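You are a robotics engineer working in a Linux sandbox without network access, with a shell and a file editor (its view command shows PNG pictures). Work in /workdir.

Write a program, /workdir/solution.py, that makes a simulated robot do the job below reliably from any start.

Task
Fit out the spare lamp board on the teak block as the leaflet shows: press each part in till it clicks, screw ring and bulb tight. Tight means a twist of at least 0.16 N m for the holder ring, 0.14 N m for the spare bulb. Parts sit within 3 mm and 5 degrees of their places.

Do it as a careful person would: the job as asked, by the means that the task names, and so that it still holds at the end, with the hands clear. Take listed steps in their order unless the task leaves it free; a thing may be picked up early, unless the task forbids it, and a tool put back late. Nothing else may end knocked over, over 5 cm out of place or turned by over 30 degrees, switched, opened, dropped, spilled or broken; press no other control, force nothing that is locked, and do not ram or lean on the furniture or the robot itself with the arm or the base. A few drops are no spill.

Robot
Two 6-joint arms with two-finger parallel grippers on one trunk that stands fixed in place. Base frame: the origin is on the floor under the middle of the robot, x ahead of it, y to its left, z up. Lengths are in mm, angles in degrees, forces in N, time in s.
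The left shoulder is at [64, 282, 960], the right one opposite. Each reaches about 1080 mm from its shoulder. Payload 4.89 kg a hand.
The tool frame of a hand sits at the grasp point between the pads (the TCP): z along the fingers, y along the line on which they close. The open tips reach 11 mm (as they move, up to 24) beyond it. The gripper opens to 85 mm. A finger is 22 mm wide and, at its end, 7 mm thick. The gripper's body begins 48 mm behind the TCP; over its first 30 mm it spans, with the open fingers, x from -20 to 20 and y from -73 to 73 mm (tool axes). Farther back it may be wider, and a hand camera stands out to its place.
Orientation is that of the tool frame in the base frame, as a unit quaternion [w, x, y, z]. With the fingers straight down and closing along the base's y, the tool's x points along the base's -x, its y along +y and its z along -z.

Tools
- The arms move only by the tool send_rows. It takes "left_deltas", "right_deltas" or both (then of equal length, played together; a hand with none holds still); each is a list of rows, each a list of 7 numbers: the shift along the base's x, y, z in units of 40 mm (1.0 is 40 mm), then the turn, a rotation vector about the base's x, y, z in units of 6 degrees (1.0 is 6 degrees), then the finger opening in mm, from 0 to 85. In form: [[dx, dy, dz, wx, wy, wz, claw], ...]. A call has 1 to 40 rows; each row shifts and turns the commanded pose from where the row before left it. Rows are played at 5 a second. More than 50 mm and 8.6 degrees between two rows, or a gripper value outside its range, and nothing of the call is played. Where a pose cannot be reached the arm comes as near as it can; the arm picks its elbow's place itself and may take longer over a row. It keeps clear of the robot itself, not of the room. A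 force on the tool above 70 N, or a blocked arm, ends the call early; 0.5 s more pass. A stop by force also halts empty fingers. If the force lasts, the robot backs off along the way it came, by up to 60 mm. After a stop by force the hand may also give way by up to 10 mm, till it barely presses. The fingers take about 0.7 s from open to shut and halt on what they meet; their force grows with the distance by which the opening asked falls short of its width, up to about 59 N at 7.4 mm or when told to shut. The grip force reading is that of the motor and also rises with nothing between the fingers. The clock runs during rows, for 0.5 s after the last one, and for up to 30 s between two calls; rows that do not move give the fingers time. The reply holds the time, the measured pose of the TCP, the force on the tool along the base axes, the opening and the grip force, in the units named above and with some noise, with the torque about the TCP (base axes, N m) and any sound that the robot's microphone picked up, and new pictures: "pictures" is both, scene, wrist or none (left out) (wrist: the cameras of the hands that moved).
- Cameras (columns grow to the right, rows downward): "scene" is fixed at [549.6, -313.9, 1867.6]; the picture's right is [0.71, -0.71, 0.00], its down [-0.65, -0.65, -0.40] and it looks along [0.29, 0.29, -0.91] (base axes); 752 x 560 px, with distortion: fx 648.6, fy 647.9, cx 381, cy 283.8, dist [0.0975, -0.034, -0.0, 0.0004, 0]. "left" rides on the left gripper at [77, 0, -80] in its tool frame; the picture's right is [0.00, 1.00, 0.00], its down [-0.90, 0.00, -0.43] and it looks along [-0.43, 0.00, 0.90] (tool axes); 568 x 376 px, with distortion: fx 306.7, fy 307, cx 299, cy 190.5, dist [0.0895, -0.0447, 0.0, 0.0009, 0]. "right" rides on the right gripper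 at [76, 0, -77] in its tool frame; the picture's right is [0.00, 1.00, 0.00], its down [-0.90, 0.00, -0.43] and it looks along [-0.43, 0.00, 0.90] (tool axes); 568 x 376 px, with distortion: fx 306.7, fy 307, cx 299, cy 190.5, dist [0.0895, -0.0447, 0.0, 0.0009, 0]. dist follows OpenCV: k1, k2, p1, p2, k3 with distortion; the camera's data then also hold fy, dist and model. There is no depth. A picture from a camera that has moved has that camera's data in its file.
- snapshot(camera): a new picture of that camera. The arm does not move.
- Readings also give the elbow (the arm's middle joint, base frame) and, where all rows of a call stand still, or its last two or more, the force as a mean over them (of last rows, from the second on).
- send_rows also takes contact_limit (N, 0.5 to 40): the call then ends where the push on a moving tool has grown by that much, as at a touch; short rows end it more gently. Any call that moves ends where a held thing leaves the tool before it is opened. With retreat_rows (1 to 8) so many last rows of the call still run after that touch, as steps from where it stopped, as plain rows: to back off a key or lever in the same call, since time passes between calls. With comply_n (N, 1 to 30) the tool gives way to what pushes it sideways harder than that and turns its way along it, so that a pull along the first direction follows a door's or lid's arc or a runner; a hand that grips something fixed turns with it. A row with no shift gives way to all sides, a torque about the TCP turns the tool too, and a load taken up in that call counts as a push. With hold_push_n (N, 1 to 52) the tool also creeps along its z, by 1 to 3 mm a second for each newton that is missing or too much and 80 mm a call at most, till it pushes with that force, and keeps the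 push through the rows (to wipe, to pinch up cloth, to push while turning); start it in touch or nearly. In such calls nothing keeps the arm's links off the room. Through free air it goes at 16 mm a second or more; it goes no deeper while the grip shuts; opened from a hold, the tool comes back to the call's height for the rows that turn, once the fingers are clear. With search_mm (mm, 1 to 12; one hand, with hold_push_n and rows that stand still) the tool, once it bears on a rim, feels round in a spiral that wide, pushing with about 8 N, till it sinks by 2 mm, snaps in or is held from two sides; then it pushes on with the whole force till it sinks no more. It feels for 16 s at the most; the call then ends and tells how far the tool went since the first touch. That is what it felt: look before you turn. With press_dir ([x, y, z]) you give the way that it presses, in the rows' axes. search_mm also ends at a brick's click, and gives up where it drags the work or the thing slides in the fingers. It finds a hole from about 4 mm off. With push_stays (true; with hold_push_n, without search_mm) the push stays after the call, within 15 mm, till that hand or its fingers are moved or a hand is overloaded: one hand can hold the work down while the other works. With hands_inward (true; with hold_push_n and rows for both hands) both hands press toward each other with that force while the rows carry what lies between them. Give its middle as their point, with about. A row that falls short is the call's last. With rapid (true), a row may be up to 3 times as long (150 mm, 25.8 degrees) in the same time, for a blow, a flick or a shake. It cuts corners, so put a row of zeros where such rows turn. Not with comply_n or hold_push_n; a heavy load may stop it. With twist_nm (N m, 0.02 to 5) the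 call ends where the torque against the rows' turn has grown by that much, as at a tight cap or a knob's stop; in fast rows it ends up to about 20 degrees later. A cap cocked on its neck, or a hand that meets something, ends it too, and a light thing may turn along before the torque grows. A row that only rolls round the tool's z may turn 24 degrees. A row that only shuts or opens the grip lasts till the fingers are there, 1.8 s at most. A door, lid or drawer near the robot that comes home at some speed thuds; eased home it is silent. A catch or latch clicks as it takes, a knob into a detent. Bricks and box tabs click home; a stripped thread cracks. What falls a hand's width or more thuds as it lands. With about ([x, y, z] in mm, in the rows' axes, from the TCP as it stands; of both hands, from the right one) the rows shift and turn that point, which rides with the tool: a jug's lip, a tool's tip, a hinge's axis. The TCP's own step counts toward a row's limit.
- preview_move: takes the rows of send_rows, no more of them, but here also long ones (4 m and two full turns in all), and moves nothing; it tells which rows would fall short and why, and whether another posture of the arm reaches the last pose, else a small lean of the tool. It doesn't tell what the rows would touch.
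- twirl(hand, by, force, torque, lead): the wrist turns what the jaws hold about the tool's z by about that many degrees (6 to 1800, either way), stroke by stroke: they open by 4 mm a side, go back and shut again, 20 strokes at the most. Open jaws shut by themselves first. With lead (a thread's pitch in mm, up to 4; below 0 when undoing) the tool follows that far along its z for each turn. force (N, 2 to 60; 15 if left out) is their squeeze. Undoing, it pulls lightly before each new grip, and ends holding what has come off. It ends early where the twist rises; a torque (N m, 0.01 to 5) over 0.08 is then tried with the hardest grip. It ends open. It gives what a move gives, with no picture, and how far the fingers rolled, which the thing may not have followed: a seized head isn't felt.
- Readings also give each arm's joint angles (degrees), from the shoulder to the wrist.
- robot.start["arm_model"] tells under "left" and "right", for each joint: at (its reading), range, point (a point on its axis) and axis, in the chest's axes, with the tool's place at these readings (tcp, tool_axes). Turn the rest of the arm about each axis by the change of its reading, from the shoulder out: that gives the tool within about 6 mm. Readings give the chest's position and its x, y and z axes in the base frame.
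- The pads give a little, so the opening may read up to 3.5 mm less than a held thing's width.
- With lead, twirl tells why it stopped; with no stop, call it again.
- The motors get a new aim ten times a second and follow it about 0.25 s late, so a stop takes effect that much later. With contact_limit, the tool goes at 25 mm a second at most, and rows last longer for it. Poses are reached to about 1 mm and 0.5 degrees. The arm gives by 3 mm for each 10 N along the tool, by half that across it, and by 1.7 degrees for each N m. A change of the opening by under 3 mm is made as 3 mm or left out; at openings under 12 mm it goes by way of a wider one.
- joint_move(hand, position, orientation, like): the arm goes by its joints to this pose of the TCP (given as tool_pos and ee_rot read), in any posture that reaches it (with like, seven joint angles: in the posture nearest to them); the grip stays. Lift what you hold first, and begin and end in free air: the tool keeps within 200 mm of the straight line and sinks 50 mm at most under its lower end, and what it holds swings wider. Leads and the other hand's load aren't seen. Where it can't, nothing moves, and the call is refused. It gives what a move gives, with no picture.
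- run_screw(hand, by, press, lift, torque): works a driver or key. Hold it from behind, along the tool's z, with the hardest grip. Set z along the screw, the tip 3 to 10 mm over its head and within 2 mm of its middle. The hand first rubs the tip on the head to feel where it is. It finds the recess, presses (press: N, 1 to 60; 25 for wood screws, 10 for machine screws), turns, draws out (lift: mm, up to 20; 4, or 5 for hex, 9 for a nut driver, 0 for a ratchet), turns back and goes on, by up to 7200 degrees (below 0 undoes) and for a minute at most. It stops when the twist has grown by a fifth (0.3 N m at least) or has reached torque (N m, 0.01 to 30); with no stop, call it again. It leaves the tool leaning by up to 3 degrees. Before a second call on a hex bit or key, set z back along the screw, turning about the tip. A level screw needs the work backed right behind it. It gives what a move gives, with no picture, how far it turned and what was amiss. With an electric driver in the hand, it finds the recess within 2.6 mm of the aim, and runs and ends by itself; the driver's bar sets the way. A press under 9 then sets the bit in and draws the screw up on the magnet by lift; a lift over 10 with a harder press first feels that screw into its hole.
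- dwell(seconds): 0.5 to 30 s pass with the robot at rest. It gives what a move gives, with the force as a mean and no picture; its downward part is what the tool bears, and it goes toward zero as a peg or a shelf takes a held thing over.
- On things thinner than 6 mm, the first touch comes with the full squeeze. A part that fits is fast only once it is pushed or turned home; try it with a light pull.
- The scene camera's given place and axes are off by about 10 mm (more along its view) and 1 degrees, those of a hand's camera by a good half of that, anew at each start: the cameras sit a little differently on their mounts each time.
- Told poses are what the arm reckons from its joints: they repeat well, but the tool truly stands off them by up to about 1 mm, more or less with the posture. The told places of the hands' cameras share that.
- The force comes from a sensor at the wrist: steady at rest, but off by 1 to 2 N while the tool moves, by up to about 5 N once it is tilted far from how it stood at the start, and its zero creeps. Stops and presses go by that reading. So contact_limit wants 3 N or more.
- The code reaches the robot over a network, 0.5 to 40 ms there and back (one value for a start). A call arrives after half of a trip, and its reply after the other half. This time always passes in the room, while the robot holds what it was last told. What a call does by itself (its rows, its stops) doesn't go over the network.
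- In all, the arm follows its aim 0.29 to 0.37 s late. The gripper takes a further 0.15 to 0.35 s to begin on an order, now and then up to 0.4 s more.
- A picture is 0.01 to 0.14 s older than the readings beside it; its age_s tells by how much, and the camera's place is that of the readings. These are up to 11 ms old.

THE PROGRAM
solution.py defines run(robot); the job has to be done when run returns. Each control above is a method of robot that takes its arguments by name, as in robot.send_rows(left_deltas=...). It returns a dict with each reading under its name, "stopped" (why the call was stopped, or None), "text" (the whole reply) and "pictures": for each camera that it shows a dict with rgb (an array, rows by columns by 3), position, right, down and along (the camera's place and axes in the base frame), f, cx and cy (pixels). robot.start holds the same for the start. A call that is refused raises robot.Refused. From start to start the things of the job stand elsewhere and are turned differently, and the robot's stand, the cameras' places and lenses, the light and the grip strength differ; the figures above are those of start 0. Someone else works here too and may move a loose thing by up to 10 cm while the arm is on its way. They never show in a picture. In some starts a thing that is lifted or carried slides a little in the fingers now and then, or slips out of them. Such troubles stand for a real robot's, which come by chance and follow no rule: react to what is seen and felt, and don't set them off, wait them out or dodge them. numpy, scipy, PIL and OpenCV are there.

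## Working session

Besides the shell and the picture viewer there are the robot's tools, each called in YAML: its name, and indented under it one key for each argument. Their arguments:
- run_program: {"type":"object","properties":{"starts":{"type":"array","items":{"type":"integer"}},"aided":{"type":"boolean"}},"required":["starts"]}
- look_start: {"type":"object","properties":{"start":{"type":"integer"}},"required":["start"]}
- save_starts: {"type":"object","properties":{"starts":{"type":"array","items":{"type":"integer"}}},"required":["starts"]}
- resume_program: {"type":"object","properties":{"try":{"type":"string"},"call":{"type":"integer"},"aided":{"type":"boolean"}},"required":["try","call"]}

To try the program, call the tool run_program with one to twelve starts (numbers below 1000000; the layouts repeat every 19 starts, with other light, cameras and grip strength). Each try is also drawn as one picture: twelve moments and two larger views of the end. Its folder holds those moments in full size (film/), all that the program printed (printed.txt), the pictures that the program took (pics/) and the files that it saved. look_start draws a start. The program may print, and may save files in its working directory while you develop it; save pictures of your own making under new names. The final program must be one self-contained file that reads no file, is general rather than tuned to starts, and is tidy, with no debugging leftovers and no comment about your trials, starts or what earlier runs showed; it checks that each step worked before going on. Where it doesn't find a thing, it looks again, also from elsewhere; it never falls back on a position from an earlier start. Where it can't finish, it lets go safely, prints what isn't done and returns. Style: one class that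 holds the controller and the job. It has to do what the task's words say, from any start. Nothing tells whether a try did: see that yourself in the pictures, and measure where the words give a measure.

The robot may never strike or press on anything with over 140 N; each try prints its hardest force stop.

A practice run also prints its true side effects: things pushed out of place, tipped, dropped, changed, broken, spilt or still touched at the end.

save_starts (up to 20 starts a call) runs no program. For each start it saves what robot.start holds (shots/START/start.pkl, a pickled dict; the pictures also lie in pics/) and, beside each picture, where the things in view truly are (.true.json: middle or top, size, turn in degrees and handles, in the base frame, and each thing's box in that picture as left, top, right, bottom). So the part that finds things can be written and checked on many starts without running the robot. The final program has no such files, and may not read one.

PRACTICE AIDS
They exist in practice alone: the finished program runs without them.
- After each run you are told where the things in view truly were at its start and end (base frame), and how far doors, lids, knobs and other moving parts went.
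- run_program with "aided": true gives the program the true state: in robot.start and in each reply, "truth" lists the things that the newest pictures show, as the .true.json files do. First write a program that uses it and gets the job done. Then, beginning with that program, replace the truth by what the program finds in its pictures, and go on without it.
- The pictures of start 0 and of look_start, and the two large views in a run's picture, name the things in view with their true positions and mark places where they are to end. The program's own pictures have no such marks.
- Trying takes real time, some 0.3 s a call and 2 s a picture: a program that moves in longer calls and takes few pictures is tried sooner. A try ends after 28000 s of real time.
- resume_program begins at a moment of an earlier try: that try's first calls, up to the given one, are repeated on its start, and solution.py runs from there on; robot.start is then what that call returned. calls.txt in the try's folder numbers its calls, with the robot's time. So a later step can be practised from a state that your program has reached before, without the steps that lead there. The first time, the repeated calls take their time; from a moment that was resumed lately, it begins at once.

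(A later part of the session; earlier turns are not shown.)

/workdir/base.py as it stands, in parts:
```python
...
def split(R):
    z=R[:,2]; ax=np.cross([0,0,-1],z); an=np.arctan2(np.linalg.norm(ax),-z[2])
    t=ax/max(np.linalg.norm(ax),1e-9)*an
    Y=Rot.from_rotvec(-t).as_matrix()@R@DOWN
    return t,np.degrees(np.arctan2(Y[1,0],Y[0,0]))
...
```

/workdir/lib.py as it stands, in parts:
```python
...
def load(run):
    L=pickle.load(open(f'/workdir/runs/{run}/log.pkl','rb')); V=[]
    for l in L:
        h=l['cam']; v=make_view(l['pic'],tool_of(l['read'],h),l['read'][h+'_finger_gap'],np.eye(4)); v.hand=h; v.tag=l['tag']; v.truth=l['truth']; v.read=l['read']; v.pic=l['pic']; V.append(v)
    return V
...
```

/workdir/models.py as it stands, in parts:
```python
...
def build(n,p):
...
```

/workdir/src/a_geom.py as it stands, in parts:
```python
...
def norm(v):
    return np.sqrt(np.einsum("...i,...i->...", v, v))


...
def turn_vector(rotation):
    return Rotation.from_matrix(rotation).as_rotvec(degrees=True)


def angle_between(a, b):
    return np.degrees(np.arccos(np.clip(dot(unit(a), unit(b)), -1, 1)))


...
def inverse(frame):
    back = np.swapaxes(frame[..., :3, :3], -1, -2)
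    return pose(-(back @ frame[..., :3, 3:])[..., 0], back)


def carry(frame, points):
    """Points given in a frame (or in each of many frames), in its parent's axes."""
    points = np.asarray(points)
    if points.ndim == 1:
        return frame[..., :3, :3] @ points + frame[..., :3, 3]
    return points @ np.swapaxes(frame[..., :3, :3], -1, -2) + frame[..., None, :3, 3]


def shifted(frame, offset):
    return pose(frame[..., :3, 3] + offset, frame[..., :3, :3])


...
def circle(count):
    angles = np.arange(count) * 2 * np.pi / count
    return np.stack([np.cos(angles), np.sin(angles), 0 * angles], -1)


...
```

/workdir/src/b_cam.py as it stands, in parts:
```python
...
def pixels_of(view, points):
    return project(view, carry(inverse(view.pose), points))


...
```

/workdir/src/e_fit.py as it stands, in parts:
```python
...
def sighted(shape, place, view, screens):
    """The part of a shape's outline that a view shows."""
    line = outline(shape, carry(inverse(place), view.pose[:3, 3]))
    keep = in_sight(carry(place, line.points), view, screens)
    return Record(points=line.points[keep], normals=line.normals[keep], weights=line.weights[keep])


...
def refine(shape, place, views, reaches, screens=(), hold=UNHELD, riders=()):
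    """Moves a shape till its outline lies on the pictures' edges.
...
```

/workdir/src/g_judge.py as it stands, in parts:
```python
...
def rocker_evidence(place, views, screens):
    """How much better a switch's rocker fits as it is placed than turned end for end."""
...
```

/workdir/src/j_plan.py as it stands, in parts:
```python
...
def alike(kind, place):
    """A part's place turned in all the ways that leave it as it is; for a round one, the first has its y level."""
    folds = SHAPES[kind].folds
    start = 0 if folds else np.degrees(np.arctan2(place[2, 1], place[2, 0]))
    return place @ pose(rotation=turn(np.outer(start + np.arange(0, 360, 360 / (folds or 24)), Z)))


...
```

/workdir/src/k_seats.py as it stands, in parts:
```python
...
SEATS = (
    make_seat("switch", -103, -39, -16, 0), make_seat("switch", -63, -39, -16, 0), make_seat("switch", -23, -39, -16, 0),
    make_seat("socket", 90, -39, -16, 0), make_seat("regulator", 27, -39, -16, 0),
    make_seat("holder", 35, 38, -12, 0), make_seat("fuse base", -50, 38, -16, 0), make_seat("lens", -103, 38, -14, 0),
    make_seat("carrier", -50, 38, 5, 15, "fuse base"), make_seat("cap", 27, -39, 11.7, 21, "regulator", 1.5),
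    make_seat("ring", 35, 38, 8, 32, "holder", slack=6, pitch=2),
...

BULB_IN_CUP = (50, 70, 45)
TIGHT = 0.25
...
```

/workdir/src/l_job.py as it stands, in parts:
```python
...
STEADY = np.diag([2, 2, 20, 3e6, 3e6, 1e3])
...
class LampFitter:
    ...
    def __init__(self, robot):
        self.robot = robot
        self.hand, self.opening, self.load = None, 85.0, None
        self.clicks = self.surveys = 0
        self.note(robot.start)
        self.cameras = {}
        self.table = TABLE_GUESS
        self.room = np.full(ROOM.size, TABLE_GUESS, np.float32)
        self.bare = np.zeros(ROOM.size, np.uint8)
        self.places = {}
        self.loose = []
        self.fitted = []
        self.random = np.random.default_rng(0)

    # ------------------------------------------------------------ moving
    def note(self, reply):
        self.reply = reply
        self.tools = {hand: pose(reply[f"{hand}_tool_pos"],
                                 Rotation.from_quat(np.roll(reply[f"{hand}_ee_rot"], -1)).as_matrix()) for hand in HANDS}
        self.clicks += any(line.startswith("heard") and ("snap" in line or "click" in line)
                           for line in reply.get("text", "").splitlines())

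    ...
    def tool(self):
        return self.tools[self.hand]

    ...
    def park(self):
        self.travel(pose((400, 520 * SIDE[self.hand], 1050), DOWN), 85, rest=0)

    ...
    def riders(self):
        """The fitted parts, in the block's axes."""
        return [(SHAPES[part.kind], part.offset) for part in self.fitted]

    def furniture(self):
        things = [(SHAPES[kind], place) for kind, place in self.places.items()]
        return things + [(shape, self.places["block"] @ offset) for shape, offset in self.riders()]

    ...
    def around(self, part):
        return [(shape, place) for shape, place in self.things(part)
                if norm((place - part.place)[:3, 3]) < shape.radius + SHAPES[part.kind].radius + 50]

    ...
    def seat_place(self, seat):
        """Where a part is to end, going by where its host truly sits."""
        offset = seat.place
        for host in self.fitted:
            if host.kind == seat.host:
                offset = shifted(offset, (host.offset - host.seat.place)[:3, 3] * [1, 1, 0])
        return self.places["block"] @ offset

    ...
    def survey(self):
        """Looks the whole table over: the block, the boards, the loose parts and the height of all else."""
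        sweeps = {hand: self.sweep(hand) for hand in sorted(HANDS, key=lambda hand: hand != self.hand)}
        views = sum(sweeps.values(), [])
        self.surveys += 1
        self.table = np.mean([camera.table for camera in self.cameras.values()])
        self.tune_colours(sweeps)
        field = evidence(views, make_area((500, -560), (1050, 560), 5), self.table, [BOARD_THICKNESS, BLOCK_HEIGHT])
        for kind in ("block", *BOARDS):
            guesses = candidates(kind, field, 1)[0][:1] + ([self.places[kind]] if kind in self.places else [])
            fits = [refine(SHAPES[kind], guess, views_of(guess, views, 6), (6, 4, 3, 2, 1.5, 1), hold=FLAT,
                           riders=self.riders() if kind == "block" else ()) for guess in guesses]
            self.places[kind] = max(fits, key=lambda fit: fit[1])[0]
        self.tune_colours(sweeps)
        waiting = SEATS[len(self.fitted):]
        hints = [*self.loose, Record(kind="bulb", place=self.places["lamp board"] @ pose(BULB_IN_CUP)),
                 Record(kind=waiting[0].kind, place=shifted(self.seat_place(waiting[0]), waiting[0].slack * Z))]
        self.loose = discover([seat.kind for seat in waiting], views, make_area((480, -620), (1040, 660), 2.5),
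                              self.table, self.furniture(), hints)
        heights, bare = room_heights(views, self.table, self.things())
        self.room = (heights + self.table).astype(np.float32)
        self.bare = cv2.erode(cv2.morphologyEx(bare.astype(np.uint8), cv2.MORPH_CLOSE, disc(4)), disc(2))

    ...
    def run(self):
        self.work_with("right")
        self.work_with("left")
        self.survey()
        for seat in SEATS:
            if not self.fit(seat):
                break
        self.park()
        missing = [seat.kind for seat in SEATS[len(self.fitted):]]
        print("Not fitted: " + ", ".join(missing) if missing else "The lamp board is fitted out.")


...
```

```bash
cd /workdir; sed -i 's/BULB_IN_CUP = (50, 70, 45)/BULB_IN_CUP = (49, 70, 47)/' src/k_seats.py; python - <<'E'
s=open('/workdir/src/l_job.py').read()
s=s.replace("        self.fitted = []\n","        self.fitted = []\n        self.waiting = list(SEATS)\n")
s=s.replace("        waiting = SEATS[len(self.fitted):]\n","        seat = self.waiting[0]\n")
s=s.replace("Record(kind=waiting[0].kind, place=shifted(self.seat_place(waiting[0]), waiting[0].slack * Z))]","Record(kind=seat.kind, place=shifted(self.seat_place(seat), seat.slack * Z))]")
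s=s.replace("[seat.kind for seat in waiting], views","[seat.kind for seat in self.waiting], views")
s=s.replace('''        for seat in SEATS:
            if not self.fit(seat):
                break
        self.park()
        missing = [seat.kind for seat in SEATS[len(self.fitted):]]''','''        while self.waiting and self.fit(self.waiting[0]):
            self.waiting.pop(0)
        self.park()
        missing = [seat.kind for seat in self.waiting]''')
open('/workdir/src/l_job.py','w').write(s)
E
cat > dev.py <<'E'


# ---- development harness (not part of the final program)
import os, pickle, time, json, traceback
np.set_printoptions(precision=1, suppress=True, linewidth=200)
cv2.setNumThreads(1)
def six(T): return np.r_[T[:3,3],turn_vector(T[:3,:3])]
def tl(T): return f"t{angle_between(T[:3,2],-Z):.0f}{'lo' if T[2,0]<-.05 else 'hi'}"
class Proxy:
    def __init__(s,r,n=0): s.r=r; s.n=n; s.start=r.start; s.Refused=r.Refused; s.t=0; s.truth={}; s.f=open('log.txt','a',buffering=1)
    def __getattr__(s,name):
        def call(**k):
            s.n+=1; o=getattr(s.r,name)(**k); s.t=o.get('time_s',s.t)
            ex=[l for l in o['text'].split('\n') if l and not l.startswith(('left_','right_','chest','time_s','truth','stopped')) and 'joints allow' not in l] if name!='snapshot' else []
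            opts={a:b for a,b in k.items() if 'deltas' not in a}
            if name!='snapshot' and (opts or ex or o['stopped']):
                h=k.get('hand') or ('left' if 'left_deltas' in k else 'right')
                s.log(f"      {name} {opts} {o[h+'_tool_pos']} F{o[h+'_wrist_force']} g{o[h+'_finger_gap']} {(o['stopped'] or '')[:150]} {ex or ''}")
            return o
        return call
    def log(s,m): s.f.write(f"{s.n:4d} {s.t:5.0f} {m}\n")
def overlay(v,items,name,r=None):
    sc=2; im=cv2.resize(v.rgb,None,fx=sc,fy=sc,interpolation=cv2.INTER_CUBIC)
    for k,(shape,T) in enumerate(items):
        ln=sighted(shape,T,v,items[:k]+items[k+1:])
        for p in (pixels_of(v,carry(T,ln.points))+.5)*sc-.5: cv2.circle(im,(int(p[0]*16),int(p[1]*16)),13,(0,255,0) if k==0 else (0,255,255),-1,cv2.LINE_AA,4)
    cv2.imwrite(name,im[...,::-1],[cv2.IMWRITE_JPEG_QUALITY,80])
class Dev(LampFitter):
    STATE=('hand','opening','clicks','surveys','table','room','bare','places','loose','fitted','waiting')
    def L(s,m): s.robot.log(m)
    def look(s):
        v=super().look(); v.n=s.robot.n
        s.meta.append(dict(n=v.n,hand=s.hand,tool=s.tool,gap=s.gap,view={k:getattr(v,k) for k in('told','pose','fx','fy','cx','cy','lens')},places=dict(s.places),riders=[(p.kind,p.offset) for p in s.fitted],load=s.load and (s.load.part.kind,s.load.grip,s.load.width),loose=[(p.kind,p.place) for p in s.loose]))
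        return v
    def survey(s):
        t=time.process_time(); super().survey()
        s.L(f"survey cpu{time.process_time()-t:.0f} tables {[round(c.table,1) for c in s.cameras.values()]} block {six(s.places['block'])} "+' '.join(f"{p.kind[:4]}{p.score:.2f}" for p in s.loose)+f" missing {len(s.waiting)-len(s.loose)}")
        pickle.dump(s.cameras,open('cameras.pkl','wb'))
    def locate(s,part,hand=None):
        old=part.place; views=super().locate(part,hand)
        s.L(f"  locate {part.kind} {s.hand} "+(f"{part.place[:3,3]} up{part.place[2,:3].round(2).tolist()} score {part.score:.2f} moved {norm((part.place-old)[:3,3]):.1f} {angle_between(part.place[:3,2],old[:3,2]):.0f}deg"+(f" rocker {rocker_evidence(part.place,views,s.around(part)):.0f}" if part.kind=='switch' else '') if views else 'LOST'))
        for v in views or s.lastviews: overlay(v,[(SHAPES[part.kind],part.place)]+s.around(part),f'o/{v.n:04d}.jpg')
        return views
    def close_ups(s,*a): s.lastviews=super().close_ups(*a); return s.lastviews
    def sits_in(s,part,seat):
        r=super().sits_in(part,seat); o=inverse(s.seat_place(seat))@alike(part.kind,part.place); o=o[o[:,0,0].argmax()]
        if norm(o[:3,3])<40: s.L(f"  sits {r} {six(o)}")
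        return r
    def plan_pick(s,part,seat):
        t=time.process_time(); p=super().plan_pick(part,seat); s.L(f"  plan {p.hand} {tl(part.place@p.tool)} w{p.width} open{p.opening} cost {p.cost:.1f} stops {len(p.stops)} cpu{time.process_time()-t:.1f}"); return p
    def pick(s,part,plan,views):
        old=part.place
        try: super().pick(part,plan,views)
        finally: s.L(f"  pick gap {s.gap} hover-correction {six(inverse(old)@part.place)}")
        s.load.first=s.load.grip
    def next_stop(s,seat):
        place,final=super().next_stop(seat); s.L(f"  stop {'SEAT' if final else 'hop'} {place[:3,3]} up{place[2,:3].round(1).tolist()} {tl(place@inverse(s.load.grip))}"+(f" depth {seat.depth-(place-s.seat_place(seat))[2,3]:.1f}" if final else '')); return place,final
    def regard_load(s,v):
        fits=super().regard_load(v); g,f=s.load.grip,s.load.first
        s.L(f"    load d{(g-f)[:3,3]} r{turn_vector(g[:3,:3]@f[:3,:3].T)} scores {[round(x.score,2) for x in fits]}")
        overlay(v,[(SHAPES[s.load.part.kind],s.tool@g)]+s.furniture(),f'o/{v.n:04d}.jpg')
    def refit_block(s,views,screens=()):
        old=s.places['block']; r=super().refit_block(views,screens); new=s.places['block']; q=s.waiting[0].place[:3,3]
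        s.L(f"    block {r} found {refine(BLOCK,new,views,(1,),screens,STEADY,s.riders())[1]:.2f} d{carry(new,q)-carry(old,q)} r{turn_vector(new[:3,:3]@old[:3,:3].T).round(2).tolist()}"); return r
    def feel(s,goal,force):
        r=super().feel(goal,force); s.L(f"    feel short {r:.1f} off {(s.tool-goal)[:3,3]}"); return r
    def advance(s,seat):
        pickle.dump({k:getattr(s,k) for k in s.STATE},open(f'st/{s.robot.n:04d}.pkl','wb')); pickle.dump(s.meta,open('meta.pkl','wb'))
        s.L(f"advance {seat.kind}")
        try: return super().advance(seat)
        except RuntimeError as e: s.L(f"TROUBLE {e}"); raise
    def fit(s,seat):
        t=s.robot.t; ok=super().fit(seat); s.L(f"{'DONE' if ok else 'FAILED'} {seat.kind} {s.robot.t-t:.0f}s cpu {time.process_time():.0f}")
        if not ok: print('FAILED',seat.kind)
        return True
def run(robot):
    for d in('o','st'): os.makedirs(d,exist_ok=True)
    job=Dev(Proxy(robot)); job.meta=[]
    try:
        if robot.start['time_s']>1:
            src,n=open('/workdir/resume.txt').read().split(); job.robot.n=int(n)
            job.cameras=pickle.load(open(f'/workdir/runs/{src}/cameras.pkl','rb')); pickle.dump(job.cameras,open('cameras.pkl','wb'))
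            for k,v in pickle.load(open(f'/workdir/runs/{src}/st/{int(n):04d}.pkl','rb')).items(): setattr(job,k,v)
            if 'left_tool_pos' not in robot.start: job.note(job.robot.dwell(seconds=.5))
            for k in range(int(os.environ.get('N',STEPS))):
                if job.waiting: job.fit(job.waiting[0]); job.waiting.pop(0)
        else: job.run()
    except Exception: traceback.print_exc(); job.L(traceback.format_exc())
    pickle.dump(job.meta,open('meta.pkl','wb'))
    import resource; print('t',job.robot.t,'cpu',round(time.process_time()),'MB',resource.getrusage(0).ru_maxrss//1024)
STEPS=13
E
cat > build.sh <<'E'
#!/bin/bash
cd /workdir; if [ "$1" = final ]; then cat src/*.py > solution.py; else cat src/*.py dev.py > solution.py; fi; python -m py_compile solution.py && echo built
E
chmod +x build.sh; ./build.sh
```

```text
built
```

run_program:
  starts: [5,0]

```text
start 5: the program ran to its end; ended at 3506 s after 1544 calls; force stops 0; side effects: none; picture: runs/011_start5/film.png
truly, at the start (base frame, mm): teak switch block middle [712.0, 21.0, 778.0], turned -43.0 degrees; switch insert middle [620.0, 378.0, 780.0], turned 46.0 degrees; switch insert middle [648.0, 304.0, 780.0], turned -125.0 degrees; switch insert middle [734.0, 521.0, 772.0], turned -95.0 degrees; fan regulator middle [723.0, 271.0, 786.0], turned -75.0 degrees; regulator cap middle [596.0, 500.0, 769.0], turned 82.0 degrees; fuse base middle [714.0, 426.0, 783.0], turned 13.0 degrees; fuse carrier middle [744.0, 354.0, 779.0], turned 8.0 degrees; pilot lens middle [689.0, 196.0, 779.0], turned -79.0 degrees; socket insert middle [695.0, -239.0, 785.0], turned -86.0 degrees; two pin adaptor middle [589.0, -295.0, 782.0], turned -49.0 degrees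; batten holder middle [778.0, -252.0, 790.0], turned 66.0 degrees; holder ring middle [669.0, -349.0, 777.0], turned -118.0 degrees; spare bulb middle [758.0, -341.0, 818.0], turned -101.0 degrees; switch parts board middle [670.0, 325.0, 770.0], turned -90.0 degrees; lamp parts board middle [698.0, -281.0, 773.0], turned -101.0 degrees
truly, at the end (base frame, mm): teak switch block middle [712.0, 39.0, 778.0], turned -57.0 degrees; switch insert middle [623.0, 104.0, 796.0], turned -56.0 degrees; switch insert middle [666.0, 37.0, 796.0], turned -58.0 degrees; switch insert middle [645.0, 71.0, 796.0], turned -57.0 degrees; fan regulator middle [694.0, -5.0, 800.0], turned -56.0 degrees; regulator cap middle [694.0, -5.0, 818.0], turned 19.0 degrees; fuse base middle [716.0, 102.0, 796.0], turned -58.0 degrees; fuse carrier middle [716.0, 102.0, 816.0], turned 122.0 degrees; pilot lens middle [687.0, 146.0, 798.0], turned 150.0 degrees; socket insert middle [728.0, -57.0, 797.0], turned -57.0 degrees; two pin adaptor middle [728.0, -57.0, 822.0], turned 123.0 degrees; batten holder middle [763.0, 31.0, 806.0], turned -8.0 degrees; holder ring middle [763.0, 31.0, 813.0], turned -55.0 degrees; spare bulb middle [763.0, 31.0, 858.0], turned -113.0 degrees; yellow t-shirt middle [678.0, 695.0, 789.0], its own corners (two of the hem, then the upper outer ends) [[599.0, 689.0, 761.0], [671.0, 699.0, 761.0], [728.0, 596.0, 761.0], [623.0, 771.0, 761.0]], the middle of its top edge [762.0, 672.0, 765.0], 20% lying open; switch parts board middle [671.0, 327.0, 770.0], turned -90.0 degrees
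truly, parts that move: far lid corner tab turns from 90 (shut) to 0 (open) degrees: -0 at the start, -0 to -0 on the way, -0 at the end; near front hook tab turns from 90 (shut) to 0 (open) degrees: 36 at the start, 36 to 36 on the way, 36 at the end; near front hook tab turns from 90 (shut) to 0 (open) degrees: 18 at the start, 18 to 18 on the way, 18 at the end; near front hook tab turns from 90 (shut) to 0 (open) degrees: -0 at the start, -0 to -0 on the way, -0 at the end; near front hook tab turns from 90 (shut) to 0 (open) degrees: 36 at the start, -0 to 36 on the way, 36 at the end; tuck flap turns from 90 (shut) to 0 (open) degrees: 0 at the start, 0 to 0 on the way, 0 at the end; near lid corner tab turns from 90 (shut) to 0 (open) degrees: 0 at the start, 0 to 0 on the way, 0 at the end; far lid corner tab turns from 90 (shut) to 0 (open) degrees: 0 at the start, 0 to 0 on the way, 0 at the end
h is no longer where it was
socket: the arm fell short of its goal
socket: the arm fell short of its goal
socket: the arm fell short of its goal
socket: the arm fell short of its goal
socket: the arm fell short of its goal
socket: the arm fell short of its goal
socket: the arm fell short of its goal
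socket: the arm fell short of its goal
socket: the arm fell short of its goal
FAILED regulator
holder: the arm fell short of its goal
holder: a move was stopped: stopped in row 3 (right hand): the held thing left the tool; the commanded pose is now the measured one
holder: the arm fell short of its goal
holder: a move was stopped: stopped in row 3 (right hand): the held thing left the tool; the commanded pose is now the measured one
holder: the arm fell short of its goal
holder: a move was stopped: stopped in row 3 (right hand): the held thing left the tool; the commanded pose is now the measured one
holder: the arm fell short of its goal
holder: the arm fell short of its goal
holder: the arm fell short of its goal
holder: a move was stopped: stopped in row 3 (right hand): the held thing left the tool; the commanded pose is now the measured one
holder: the arm fell short of its goal
holder: the arm fell short of its goal
holder: a move was stopped: stopped in row 3 (right hand): the held thing left the tool; the commanded pose is now the measured one
FAILED holder
lens: there is no place to set the lens down
lens: there is no place to set the lens down
lens: there is no place to set the lens down
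lens: there is no place to set the lens down
lens: there is no place to set the lens down
lens: there is no place to set the lens down
lens: there is no place to set the lens down
lens: there is no place to set the lens down
lens: there is no place to set the lens down
lens: the arm fell short of its goal
lens: the arm fell short of its goal
lens: the arm fell short of its goal
FAILED lens
adaptor: the arm fell short of its goal
adaptor: the arm fell short of its goal
adaptor: the arm fell short of its goal
adaptor: the arm fell short of its goal
adaptor: the arm fell short of its goal
adaptor: the arm fell short of its goal
adaptor: the arm fell short of its goal
adaptor: the arm fell short of its goal
adaptor: the arm fell short of its goal
adaptor: the arm fell short of its goal
adaptor: the arm fell short of its goal
adaptor: the arm fell short of its goal
adaptor: the arm fell short of its goal
FAILED adaptor
The lamp board is fitted out.
t 3506.5 cpu 427 MB 1521

start 0: the program ran to its end; ended at 5396 s after 2496 calls; force stops 1, the hardest at 70 N; side effects: none; picture: runs/011_start0/film.png
truly, at the start (base frame, mm): teak switch block middle [862.0, -60.0, 778.0], turned -178.0 degrees; switch insert middle [891.0, 338.0, 780.0], turned 150.0 degrees; switch insert middle [776.0, 353.0, 780.0], turned -26.0 degrees; switch insert middle [731.0, 470.0, 772.0], turned 178.0 degrees; fan regulator middle [794.0, 214.0, 786.0], turned 41.0 degrees; regulator cap middle [831.0, 315.0, 777.0], turned -140.0 degrees; fuse base middle [799.0, 473.0, 775.0], turned -27.0 degrees; fuse carrier middle [917.0, 423.0, 771.0], turned -149.0 degrees; pilot lens middle [865.0, 180.0, 784.0], turned -90.0 degrees; socket insert middle [810.0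, -233.0, 785.0], turned -155.0 degrees; two pin adaptor middle [798.0, -394.0, 782.0], turned -5.0 degrees; batten holder middle [925.0, -200.0, 785.0], turned 105.0 degrees; holder ring middle [846.0, -319.0, 777.0], turned -89.0 degrees; spare bulb middle [928.0, -436.0, 785.0], turned -161.0 degrees; switch parts board middle [820.0, 275.0, 770.0], turned -90.0 degrees; lamp parts board middle [851.0, -319.0, 773.0], turned -89.0 degrees
truly, at the end (base frame, mm): teak switch block middle [839.0, -72.0, 778.0], turned 170.0 degrees; switch insert middle [869.0, -38.0, 796.0], turned 170.0 degrees; switch insert middle [908.0, -45.0, 797.0], turned 171.0 degrees; switch insert middle [948.0, -52.0, 796.0], turned 170.0 degrees; fan regulator middle [819.0, -29.0, 799.0], turned -10.0 degrees; regulator cap middle [819.0, -29.0, 816.0], turned -166.0 degrees; fuse base middle [882.0, -118.0, 796.0], turned 171.0 degrees; fuse carrier middle [882.0, -118.0, 816.0], turned 171.0 degrees; pilot lens middle [934.0, -128.0, 799.0], turned -42.0 degrees; socket insert middle [757.0, -19.0, 797.0], turned -10.0 degrees; two pin adaptor middle [758.0, -19.0, 822.0], turned -10.0 degrees; batten holder middle [799.0, -104.0, 806.0], turned -101.0 degrees; holder ring middle [799.0, -104.0, 813.0], turned -145.0 degrees; spare bulb middle [799.0, -104.0, 858.0], turned 139.0 degrees
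truly, parts that move: far lid corner tab turns from 90 (shut) to 0 (open) degrees: -0 at the start, -0 to -0 on the way, -0 at the end; near front hook tab turns from 90 (shut) to 0 (open) degrees: 36 at the start, -0 to 36 on the way, 36 at the end; near lid corner tab turns from 90 (shut) to 0 (open) degrees: 0 at the start, 0 to 0 on the way, 0 at the end; tuck flap turns from 90 (shut) to 0 (open) degrees: 0 at the start, 0 to 0 on the way, 0 at the end; far lid corner tab turns from 90 (shut) to 0 (open) degrees: 0 at the start, 0 to 0 on the way, 0 at the end; far lid corner tab turns from 90 (shut) to 0 (open) degrees: -0 at the start, -0 to -0 on the way, -0 at the end
): the held thing left the tool; the commanded pose is now the measured one
switch: the arm fell short of its goal
switch: the arm fell short of its goal
FAILED switch
socket: the arm fell short of its goal
socket: the arm fell short of its goal
socket: the arm fell short of its goal
socket: the arm fell short of its goal
socket: the arm fell short of its goal
socket: the arm fell short of its goal
socket: the arm fell short of its goal
FAILED regulator
holder: a move was stopped: stopped in row 2 (right hand): the held thing left the tool; the commanded pose is now the measured one
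holder: the arm fell short of its goal
holder: a move was stopped: stopped in row 3 (right hand): the held thing left the tool; the commanded pose is now the measured one
holder: the arm fell short of its goal
fuse base: the arm fell short of its goal
fuse base: the arm fell short of its goal
fuse base: the arm fell short of its goal
fuse base: the arm fell short of its goal
fuse base: the arm fell short of its goal
fuse base: the arm fell short of its goal
fuse base: the arm fell short of its goal
fuse base: the arm fell short of its goal
fuse base: the arm fell short of its goal
fuse base: the arm fell short of its goal
fuse base: the arm fell short of its goal
fuse base: the arm fell short of its goal
fuse base: the arm fell short of its goal
FAILED fuse base
FAILED lens
carrier: the arm fell short of its goal
carrier: the arm fell short of its goal
carrier: the arm fell short of its goal
carrier: the arm fell short of its goal
carrier: the arm fell short of its goal
carrier: the arm fell short of its goal
carrier: the arm fell short of its goal
carrier: the arm fell short of its goal
carrier: the arm fell short of its goal
carrier: the arm fell short of its goal
carrier: the arm fell short of its goal
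carrier: the arm fell short of its goal
FAILED carrier
cap: the arm fell short of its goal
cap: the arm fell short of its goal
cap: the arm fell short of its goal
cap: the arm fell short of its goal
cap: the arm fell short of its goal
cap: the arm fell short of its goal
cap: the arm fell short of its goal
cap: the arm fell short of its goal
cap: the arm fell short of its goal
cap: the arm fell short of its goal
cap: the arm fell short of its goal
cap: the arm fell short of its goal
cap: the arm fell short of its goal
FAILED cap
adaptor: the block is no longer where it was
adaptor: there is no place to set the adaptor down
The lamp board is fitted out.
t 5396.3 cpu 670 MB 1544
```

```bash
cd /workdir; sed -n 1,110p runs/011_start5/log.txt | cut -c1-250
```

```text
  42    71 survey cpu28 tables [np.float64(757.2), np.float64(759.8)] block [710.9  20.  776.6  -0.   -0.  -42.9] sock0.80 fuse0.79 bulb0.66 swit0.61 swit0.59 carr0.58 ring0.55 cap0.51 regu0.53 swit0.51 lens0.50 hold0.49 adap0.47 missing 0
  42    71 advance switch
  47   109   locate switch left [620.3 377.2 779.1] up[1.0, -0.0, 0.02] score 0.68 moved 1.1 2deg rocker 15
  47   109   plan right t29lo w50.0 open64.0 cost 5.5 stops 324 cpu3.6
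  53   133   locate switch right [620.1 377.6 780.8] up[1.0, 0.01, 0.02] score 0.66 moved 1.8 1deg rocker 17
  53   133   plan right t29lo w50.0 open64.0 cost 4.6 stops 324 cpu3.4
  57   144       send_rows {'contact_limit': 6} [612.3, 367.3, 794.3] F[0.3, 1.4, -0.3] g64.3  
  57   144     feel short 0.0 off [ 0.7 -0.2 -0.5]
  60   149   pick gap 49.9 hover-correction [ 0.  -0.4 -0.   0.6 -0.  -0.5]
  60   149   stop SEAT [608.9  61.5 804.5] up[0.0, -0.0, 1.0] t60hi depth 6.0
  62   155     load d[0.1 0.  0. ] r[ 0.  -0.3 -0. ] scores [0.56, 0.23, 0.12, 0.22, 0.47, 0.32]
  62   155     block True found 0.50 d[-0.4  0.   0. ] r[0.0, 0.0, 0.38]
  64   157     load d[ 0.2  0.  -0. ] r[ 0.1 -0.6 -0.1] scores [0.62, 0.21, 0.23, 0.21, 0.49, 0.32]
  64   157     block True found 0.50 d[-0.1  0.1  0. ] r[0.0, 0.0, 0.15]
  66   159       send_rows {'contact_limit': 5} [619.1, 51.8, 823.7] F[-0.8, 2.0, 0.8] g49.9 stopped in row 3 (right hand): the force on the tool changed by as much as was asked; the commanded pose now lies on the row's line, as far along as t 
  66   159     feel short 6.4 off [ 0.7 -0.7  6.3]
  67   177       send_rows {'hold_push_n': 10, 'search_mm': 4, 'press_dir': [0, 0, -1]} [617.9, 53.4, 815.4] F[-8.0, 4.5, 10.5] g49.9  ['the right tool went since the first touch: [-1.5, 1.3, 0.0]']
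  69   180 advance switch
  69   180   sits True [-1.   0.   8.1 -0.   0.5  1.3]
  73   190     block True found 0.53 d[-1.8  1.5  1.5] r[0.05, 0.03, 0.46]
  73   190   locate switch right [606.4  62.9 798.3] up[-0.03, 0.0, 1.0] score 0.75 moved 4.6 1deg rocker 3
  73   190   sits True [-0.1 -0.4  2.2  0.1  1.6  1.4]
  75   198       send_rows {'contact_limit': 4} [606.4, 62.7, 831.6] F[0.4, 0.1, 1.3] g31.7 stopped in row 4 (right hand): the force on the tool changed by as much as was asked; the commanded pose now lies on the row's line, as far along as t 
  75   198     feel short 3.9 off [-0.3 -0.4  3.9]
  76   201       send_rows {'hold_push_n': 25, 'press_dir': [0, 0, -1]} [606.7, 63.2, 831.2] F[-2.9, -2.8, 24.7] g32.3  
  77   203       send_rows {'hold_push_n': 38, 'press_dir': [0, 0, -1]} [606.1, 63.1, 830.4] F[-8.4, -6.6, 37.6] g31.7  ['heard: snap']
  78   204       send_rows {} [606.1, 62.9, 830.7] F[0.6, 1.2, 2.5] g30.1 stopped in row 2 (right hand): the held thing left the tool; the commanded pose is now the measured one 
  78   204 TROUBLE a move was stopped: stopped in row 2 (right hand): the held thing left the tool; the commanded pose is now the measured one
  79   205 advance switch
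  79   205   sits True [-0.1 -0.4  2.2  0.1  1.6  1.4]
  83   213     block True found 0.57 d[ 0.1 -0.1  0.3] r[-0.0, 0.01, -0.02]
  83   213   locate switch right [606.8  63.  796.8] up[-0.01, 0.0, 1.0] score 0.68 moved 1.5 1deg rocker 10
  83   213   sits True [0.  0.  0.4 0.2 0.5 1.3]
  85   221       send_rows {'contact_limit': 4} [607.3, 63.4, 830.6] F[-0.5, -0.3, 0.9] g32.0 stopped in row 3 (right hand): the force on the tool changed by as much as was asked; the commanded pose now lies on the row's line, as far along as t 
  85   221     feel short 2.7 off [0.5 0.4 2.6]
  86   223       send_rows {'hold_push_n': 25, 'press_dir': [0, 0, -1]} [607.5, 63.7, 830.3] F[-3.2, -3.1, 24.6] g32.6  
  87   225 TROUBLE the arm fell short of its goal
  88   226 advance switch
  88   226   sits True [0.  0.  0.4 0.2 0.5 1.3]
  92   234     block True found 0.54 d[-0.1  0.1  0. ] r[0.02, 0.0, 0.04]
  92   234   locate switch right [606.5  63.1 797.1] up[-0.01, 0.0, 1.0] score 0.69 moved 0.4 0deg rocker 5
  92   234   sits True [-0.2 -0.1  0.6  0.2  0.2  1.1]
  94   240       send_rows {'contact_limit': 4} [606.3, 62.7, 830.3] F[0.3, -0.6, 0.9] g32.6 stopped in row 3 (right hand): the force on the tool changed by as much as was asked; the commanded pose now lies on the row's line, as far along as t 
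  94   240     feel short 2.3 off [-0.4 -0.3  2.3]
  95   242       send_rows {'hold_push_n': 25, 'press_dir': [0, 0, -1]} [606.8, 63.2, 830.3] F[-5.2, -4.4, 23.4] g31.4  
  96   243       send_rows {} [606.4, 63.1, 838.7] F[-0.2, -0.1, -0.5] g30.4 stopped in row 3 (right hand): the held thing left the tool; the commanded pose is now the measured one 
  96   243 TROUBLE a move was stopped: stopped in row 3 (right hand): the held thing left the tool; the commanded pose is now the measured one
  97   244 advance switch
  97   244   sits True [-0.2 -0.1  0.6  0.2  0.2  1.1]
 101   252     block True found 0.58 d[ 0.1 -0.2 -0. ] r[-0.01, -0.0, -0.07]
 101   252   locate switch right [606.8  62.9 796.9] up[0.0, 0.0, 1.0] score 0.72 moved 0.5 0deg rocker 5
 101   252   sits True [ 0.1  0.   0.4  0.1 -0.2  1.2]
 103   259       send_rows {'contact_limit': 4} [606.6, 62.8, 830.4] F[-0.3, 0.0, 1.3] g32.3 stopped in row 4 (right hand): the force on the tool changed by as much as was asked; the commanded pose now lies on the row's line, as far along as t 
 103   259     feel short 2.4 off [-0.1 -0.   2.4]
 104   261       send_rows {'hold_push_n': 25, 'press_dir': [0, 0, -1]} [606.9, 63.2, 830.5] F[-2.4, -2.7, 23.2] g30.7  
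 105   262       send_rows {} [605.8, 62.7, 848.0] F[0.0, 0.2, -0.4] g33.3 stopped in row 3 (right hand): the held thing left the tool; the commanded pose is now the measured one 
 105   262 TROUBLE a move was stopped: stopped in row 3 (right hand): the held thing left the tool; the commanded pose is now the measured one
 106   263 advance switch
 106   263   sits True [ 0.1  0.   0.4  0.1 -0.2  1.2]
 110   271     block True found 0.54 d[0.1 0.2 0.2] r[0.03, 0.02, 0.01]
 110   271   locate switch right [606.5  63.  797.5] up[-0.02, 0.0, 1.0] score 0.73 moved 0.7 1deg rocker 4
 110   271   sits True [-0.1 -0.3  0.9  0.   1.2  1. ]
 112   277       send_rows {'contact_limit': 4} [606.9, 63.1, 830.7] F[0.5, -0.3, 0.7] g32.0 stopped in row 3 (right hand): the force on the tool changed by as much as was asked; the commanded pose now lies on the row's line, as far along as t 
 112   277     feel short 2.5 off [0.1 0.  2.5]
 113   280       send_rows {'hold_push_n': 25, 'press_dir': [0, 0, -1]} [607.1, 63.4, 830.4] F[-2.0, -2.8, 24.0] g32.3  
 114   281 TROUBLE the arm fell short of its goal
 115   282 advance switch
 115   282   sits True [-0.1 -0.3  0.9  0.   1.2  1. ]
 119   291     block True found 0.57 d[-0.1 -0.1  0.2] r[-0.02, 0.01, -0.02]
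 119   291   locate switch right [606.7  63.1 797.2] up[-0.01, 0.0, 1.0] score 0.70 moved 0.4 1deg rocker 10
 119   291   sits True [-0.   0.   0.4  0.1  0.6  1.3]
 121   298       send_rows {'contact_limit': 4} [607.7, 62.8, 830.5] F[-0.1, -0.6, 1.1] g32.3 stopped in row 4 (right hand): the force on the tool changed by as much as was asked; the commanded pose now lies on the row's line, as far along as t 
 121   298     feel short 2.4 off [ 0.9 -0.2  2.2]
 122   300       send_rows {'hold_push_n': 25, 'press_dir': [0, 0, -1]} [607.6, 62.8, 830.3] F[-4.5, -1.7, 25.4] g31.4  
 123   301       send_rows {} [606.8, 62.9, 838.6] F[0.1, -0.2, -0.1] g30.1 stopped in row 3 (right hand): the held thing left the tool; the commanded pose is now the measured one 
 123   301 TROUBLE a move was stopped: stopped in row 3 (right hand): the held thing left the tool; the commanded pose is now the measured one
 124   302 advance switch
 124   302   sits True [-0.   0.   0.4  0.1  0.6  1.3]
 128   309     block True found 0.55 d[-0.2  0.1 -0. ] r[0.03, 0.01, 0.02]
 128   309   locate switch right [606.3  63.  797.6] up[-0.02, 0.0, 1.0] score 0.73 moved 0.6 0deg rocker 4
 128   309   sits True [-0.1 -0.3  0.8  0.1  1.   1. ]
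 130   316       send_rows {'contact_limit': 4} [606.4, 63.4, 830.5] F[0.2, 0.0, 1.1] g32.0 stopped in row 4 (right hand): the force on the tool changed by as much as was asked; the commanded pose now lies on the row's line, as far along as t 
 130   316     feel short 2.2 off [-0.2  0.4  2.2]
 131   318       send_rows {'hold_push_n': 25, 'press_dir': [0, 0, -1]} [606.7, 63.8, 830.4] F[-5.4, -4.0, 25.3] g31.4  
 132   319       send_rows {} [605.7, 63.3, 836.2] F[0.0, -0.3, -0.6] g30.1 stopped in row 2 (right hand): the held thing left the tool; the commanded pose is now the measured one 
 132   319 TROUBLE a move was stopped: stopped in row 2 (right hand): the held thing left the tool; the commanded pose is now the measured one
 133   320 advance switch
 133   320   sits True [-0.1 -0.3  0.8  0.1  1.   1. ]
 137   328     block True found 0.58 d[ 0.3 -0.  -0.2] r[-0.02, -0.01, 0.02]
 137   328   locate switch right [606.8  63.1 797. ] up[-0.0, 0.0, 1.0] score 0.72 moved 0.8 1deg rocker 6
 137   328   sits True [-0.   0.   0.4 -0.   0.   1.2]
 139   335       send_rows {'contact_limit': 4} [607.2, 62.7, 830.7] F[0.1, -0.4, 0.6] g31.7 stopped in row 4 (right hand): the force on the tool changed by as much as was asked; the commanded pose now lies on the row's line, as far along as t 
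 139   335     feel short 2.6 off [ 0.4 -0.3  2.5]
 140   338       send_rows {'hold_push_n': 25, 'press_dir': [0, 0, -1]} [607.5, 63.1, 830.4] F[-3.2, -3.4, 26.8] g32.3  
 141   339 TROUBLE the arm fell short of its goal
 142   340 advance switch
 142   340   sits True [-0.   0.   0.4 -0.   0.   1.2]
 146   348     block True found 0.57 d[-0.2 -0.1  0.2] r[-0.02, -0.01, 0.04]
 146   348   locate switch right [606.8  63.1 797.1] up[-0.01, 0.0, 1.0] score 0.65 moved 0.1 0deg rocker 9
 146   348   sits True [0.  0.2 0.3 0.1 0.5 1.2]
 149   365       send_rows {'contact_limit': 4} [607.0, 62.6, 830.4] F[-1.0, -0.4, 1.1] g32.3 stopped in row 3 (left hand): the force on the tool changed by as much as was asked; the commanded pose now lies on the row's line, as far along as th 
 149   365     feel short 2.1 off [ 0.3 -0.3  2. ]
 150   367       send_rows {'hold_push_n': 25, 'press_dir': [0, 0, -1]} [607.1, 62.8, 830.2] F[-6.8, 3.5, 25.1] g32.6  
 151   368 DONE switch 298s cpu 42
 151   368 advance switch
 155   380   locate switch left [733.2 519.3 771.2] up[1.0, -0.0, 0.01] score 0.64 moved 0.5 1deg rocker 5
 155   380   plan left t39lo w50.0 open64.0 cost 7.2 stops 324 cpu2.9
 157   389   pick gap 64.3 hover-correction [0. 0. 0. 0. 0. 0.]
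 157   389 TROUBLE the switch is no longer where it was
 158   390 advance switch
```

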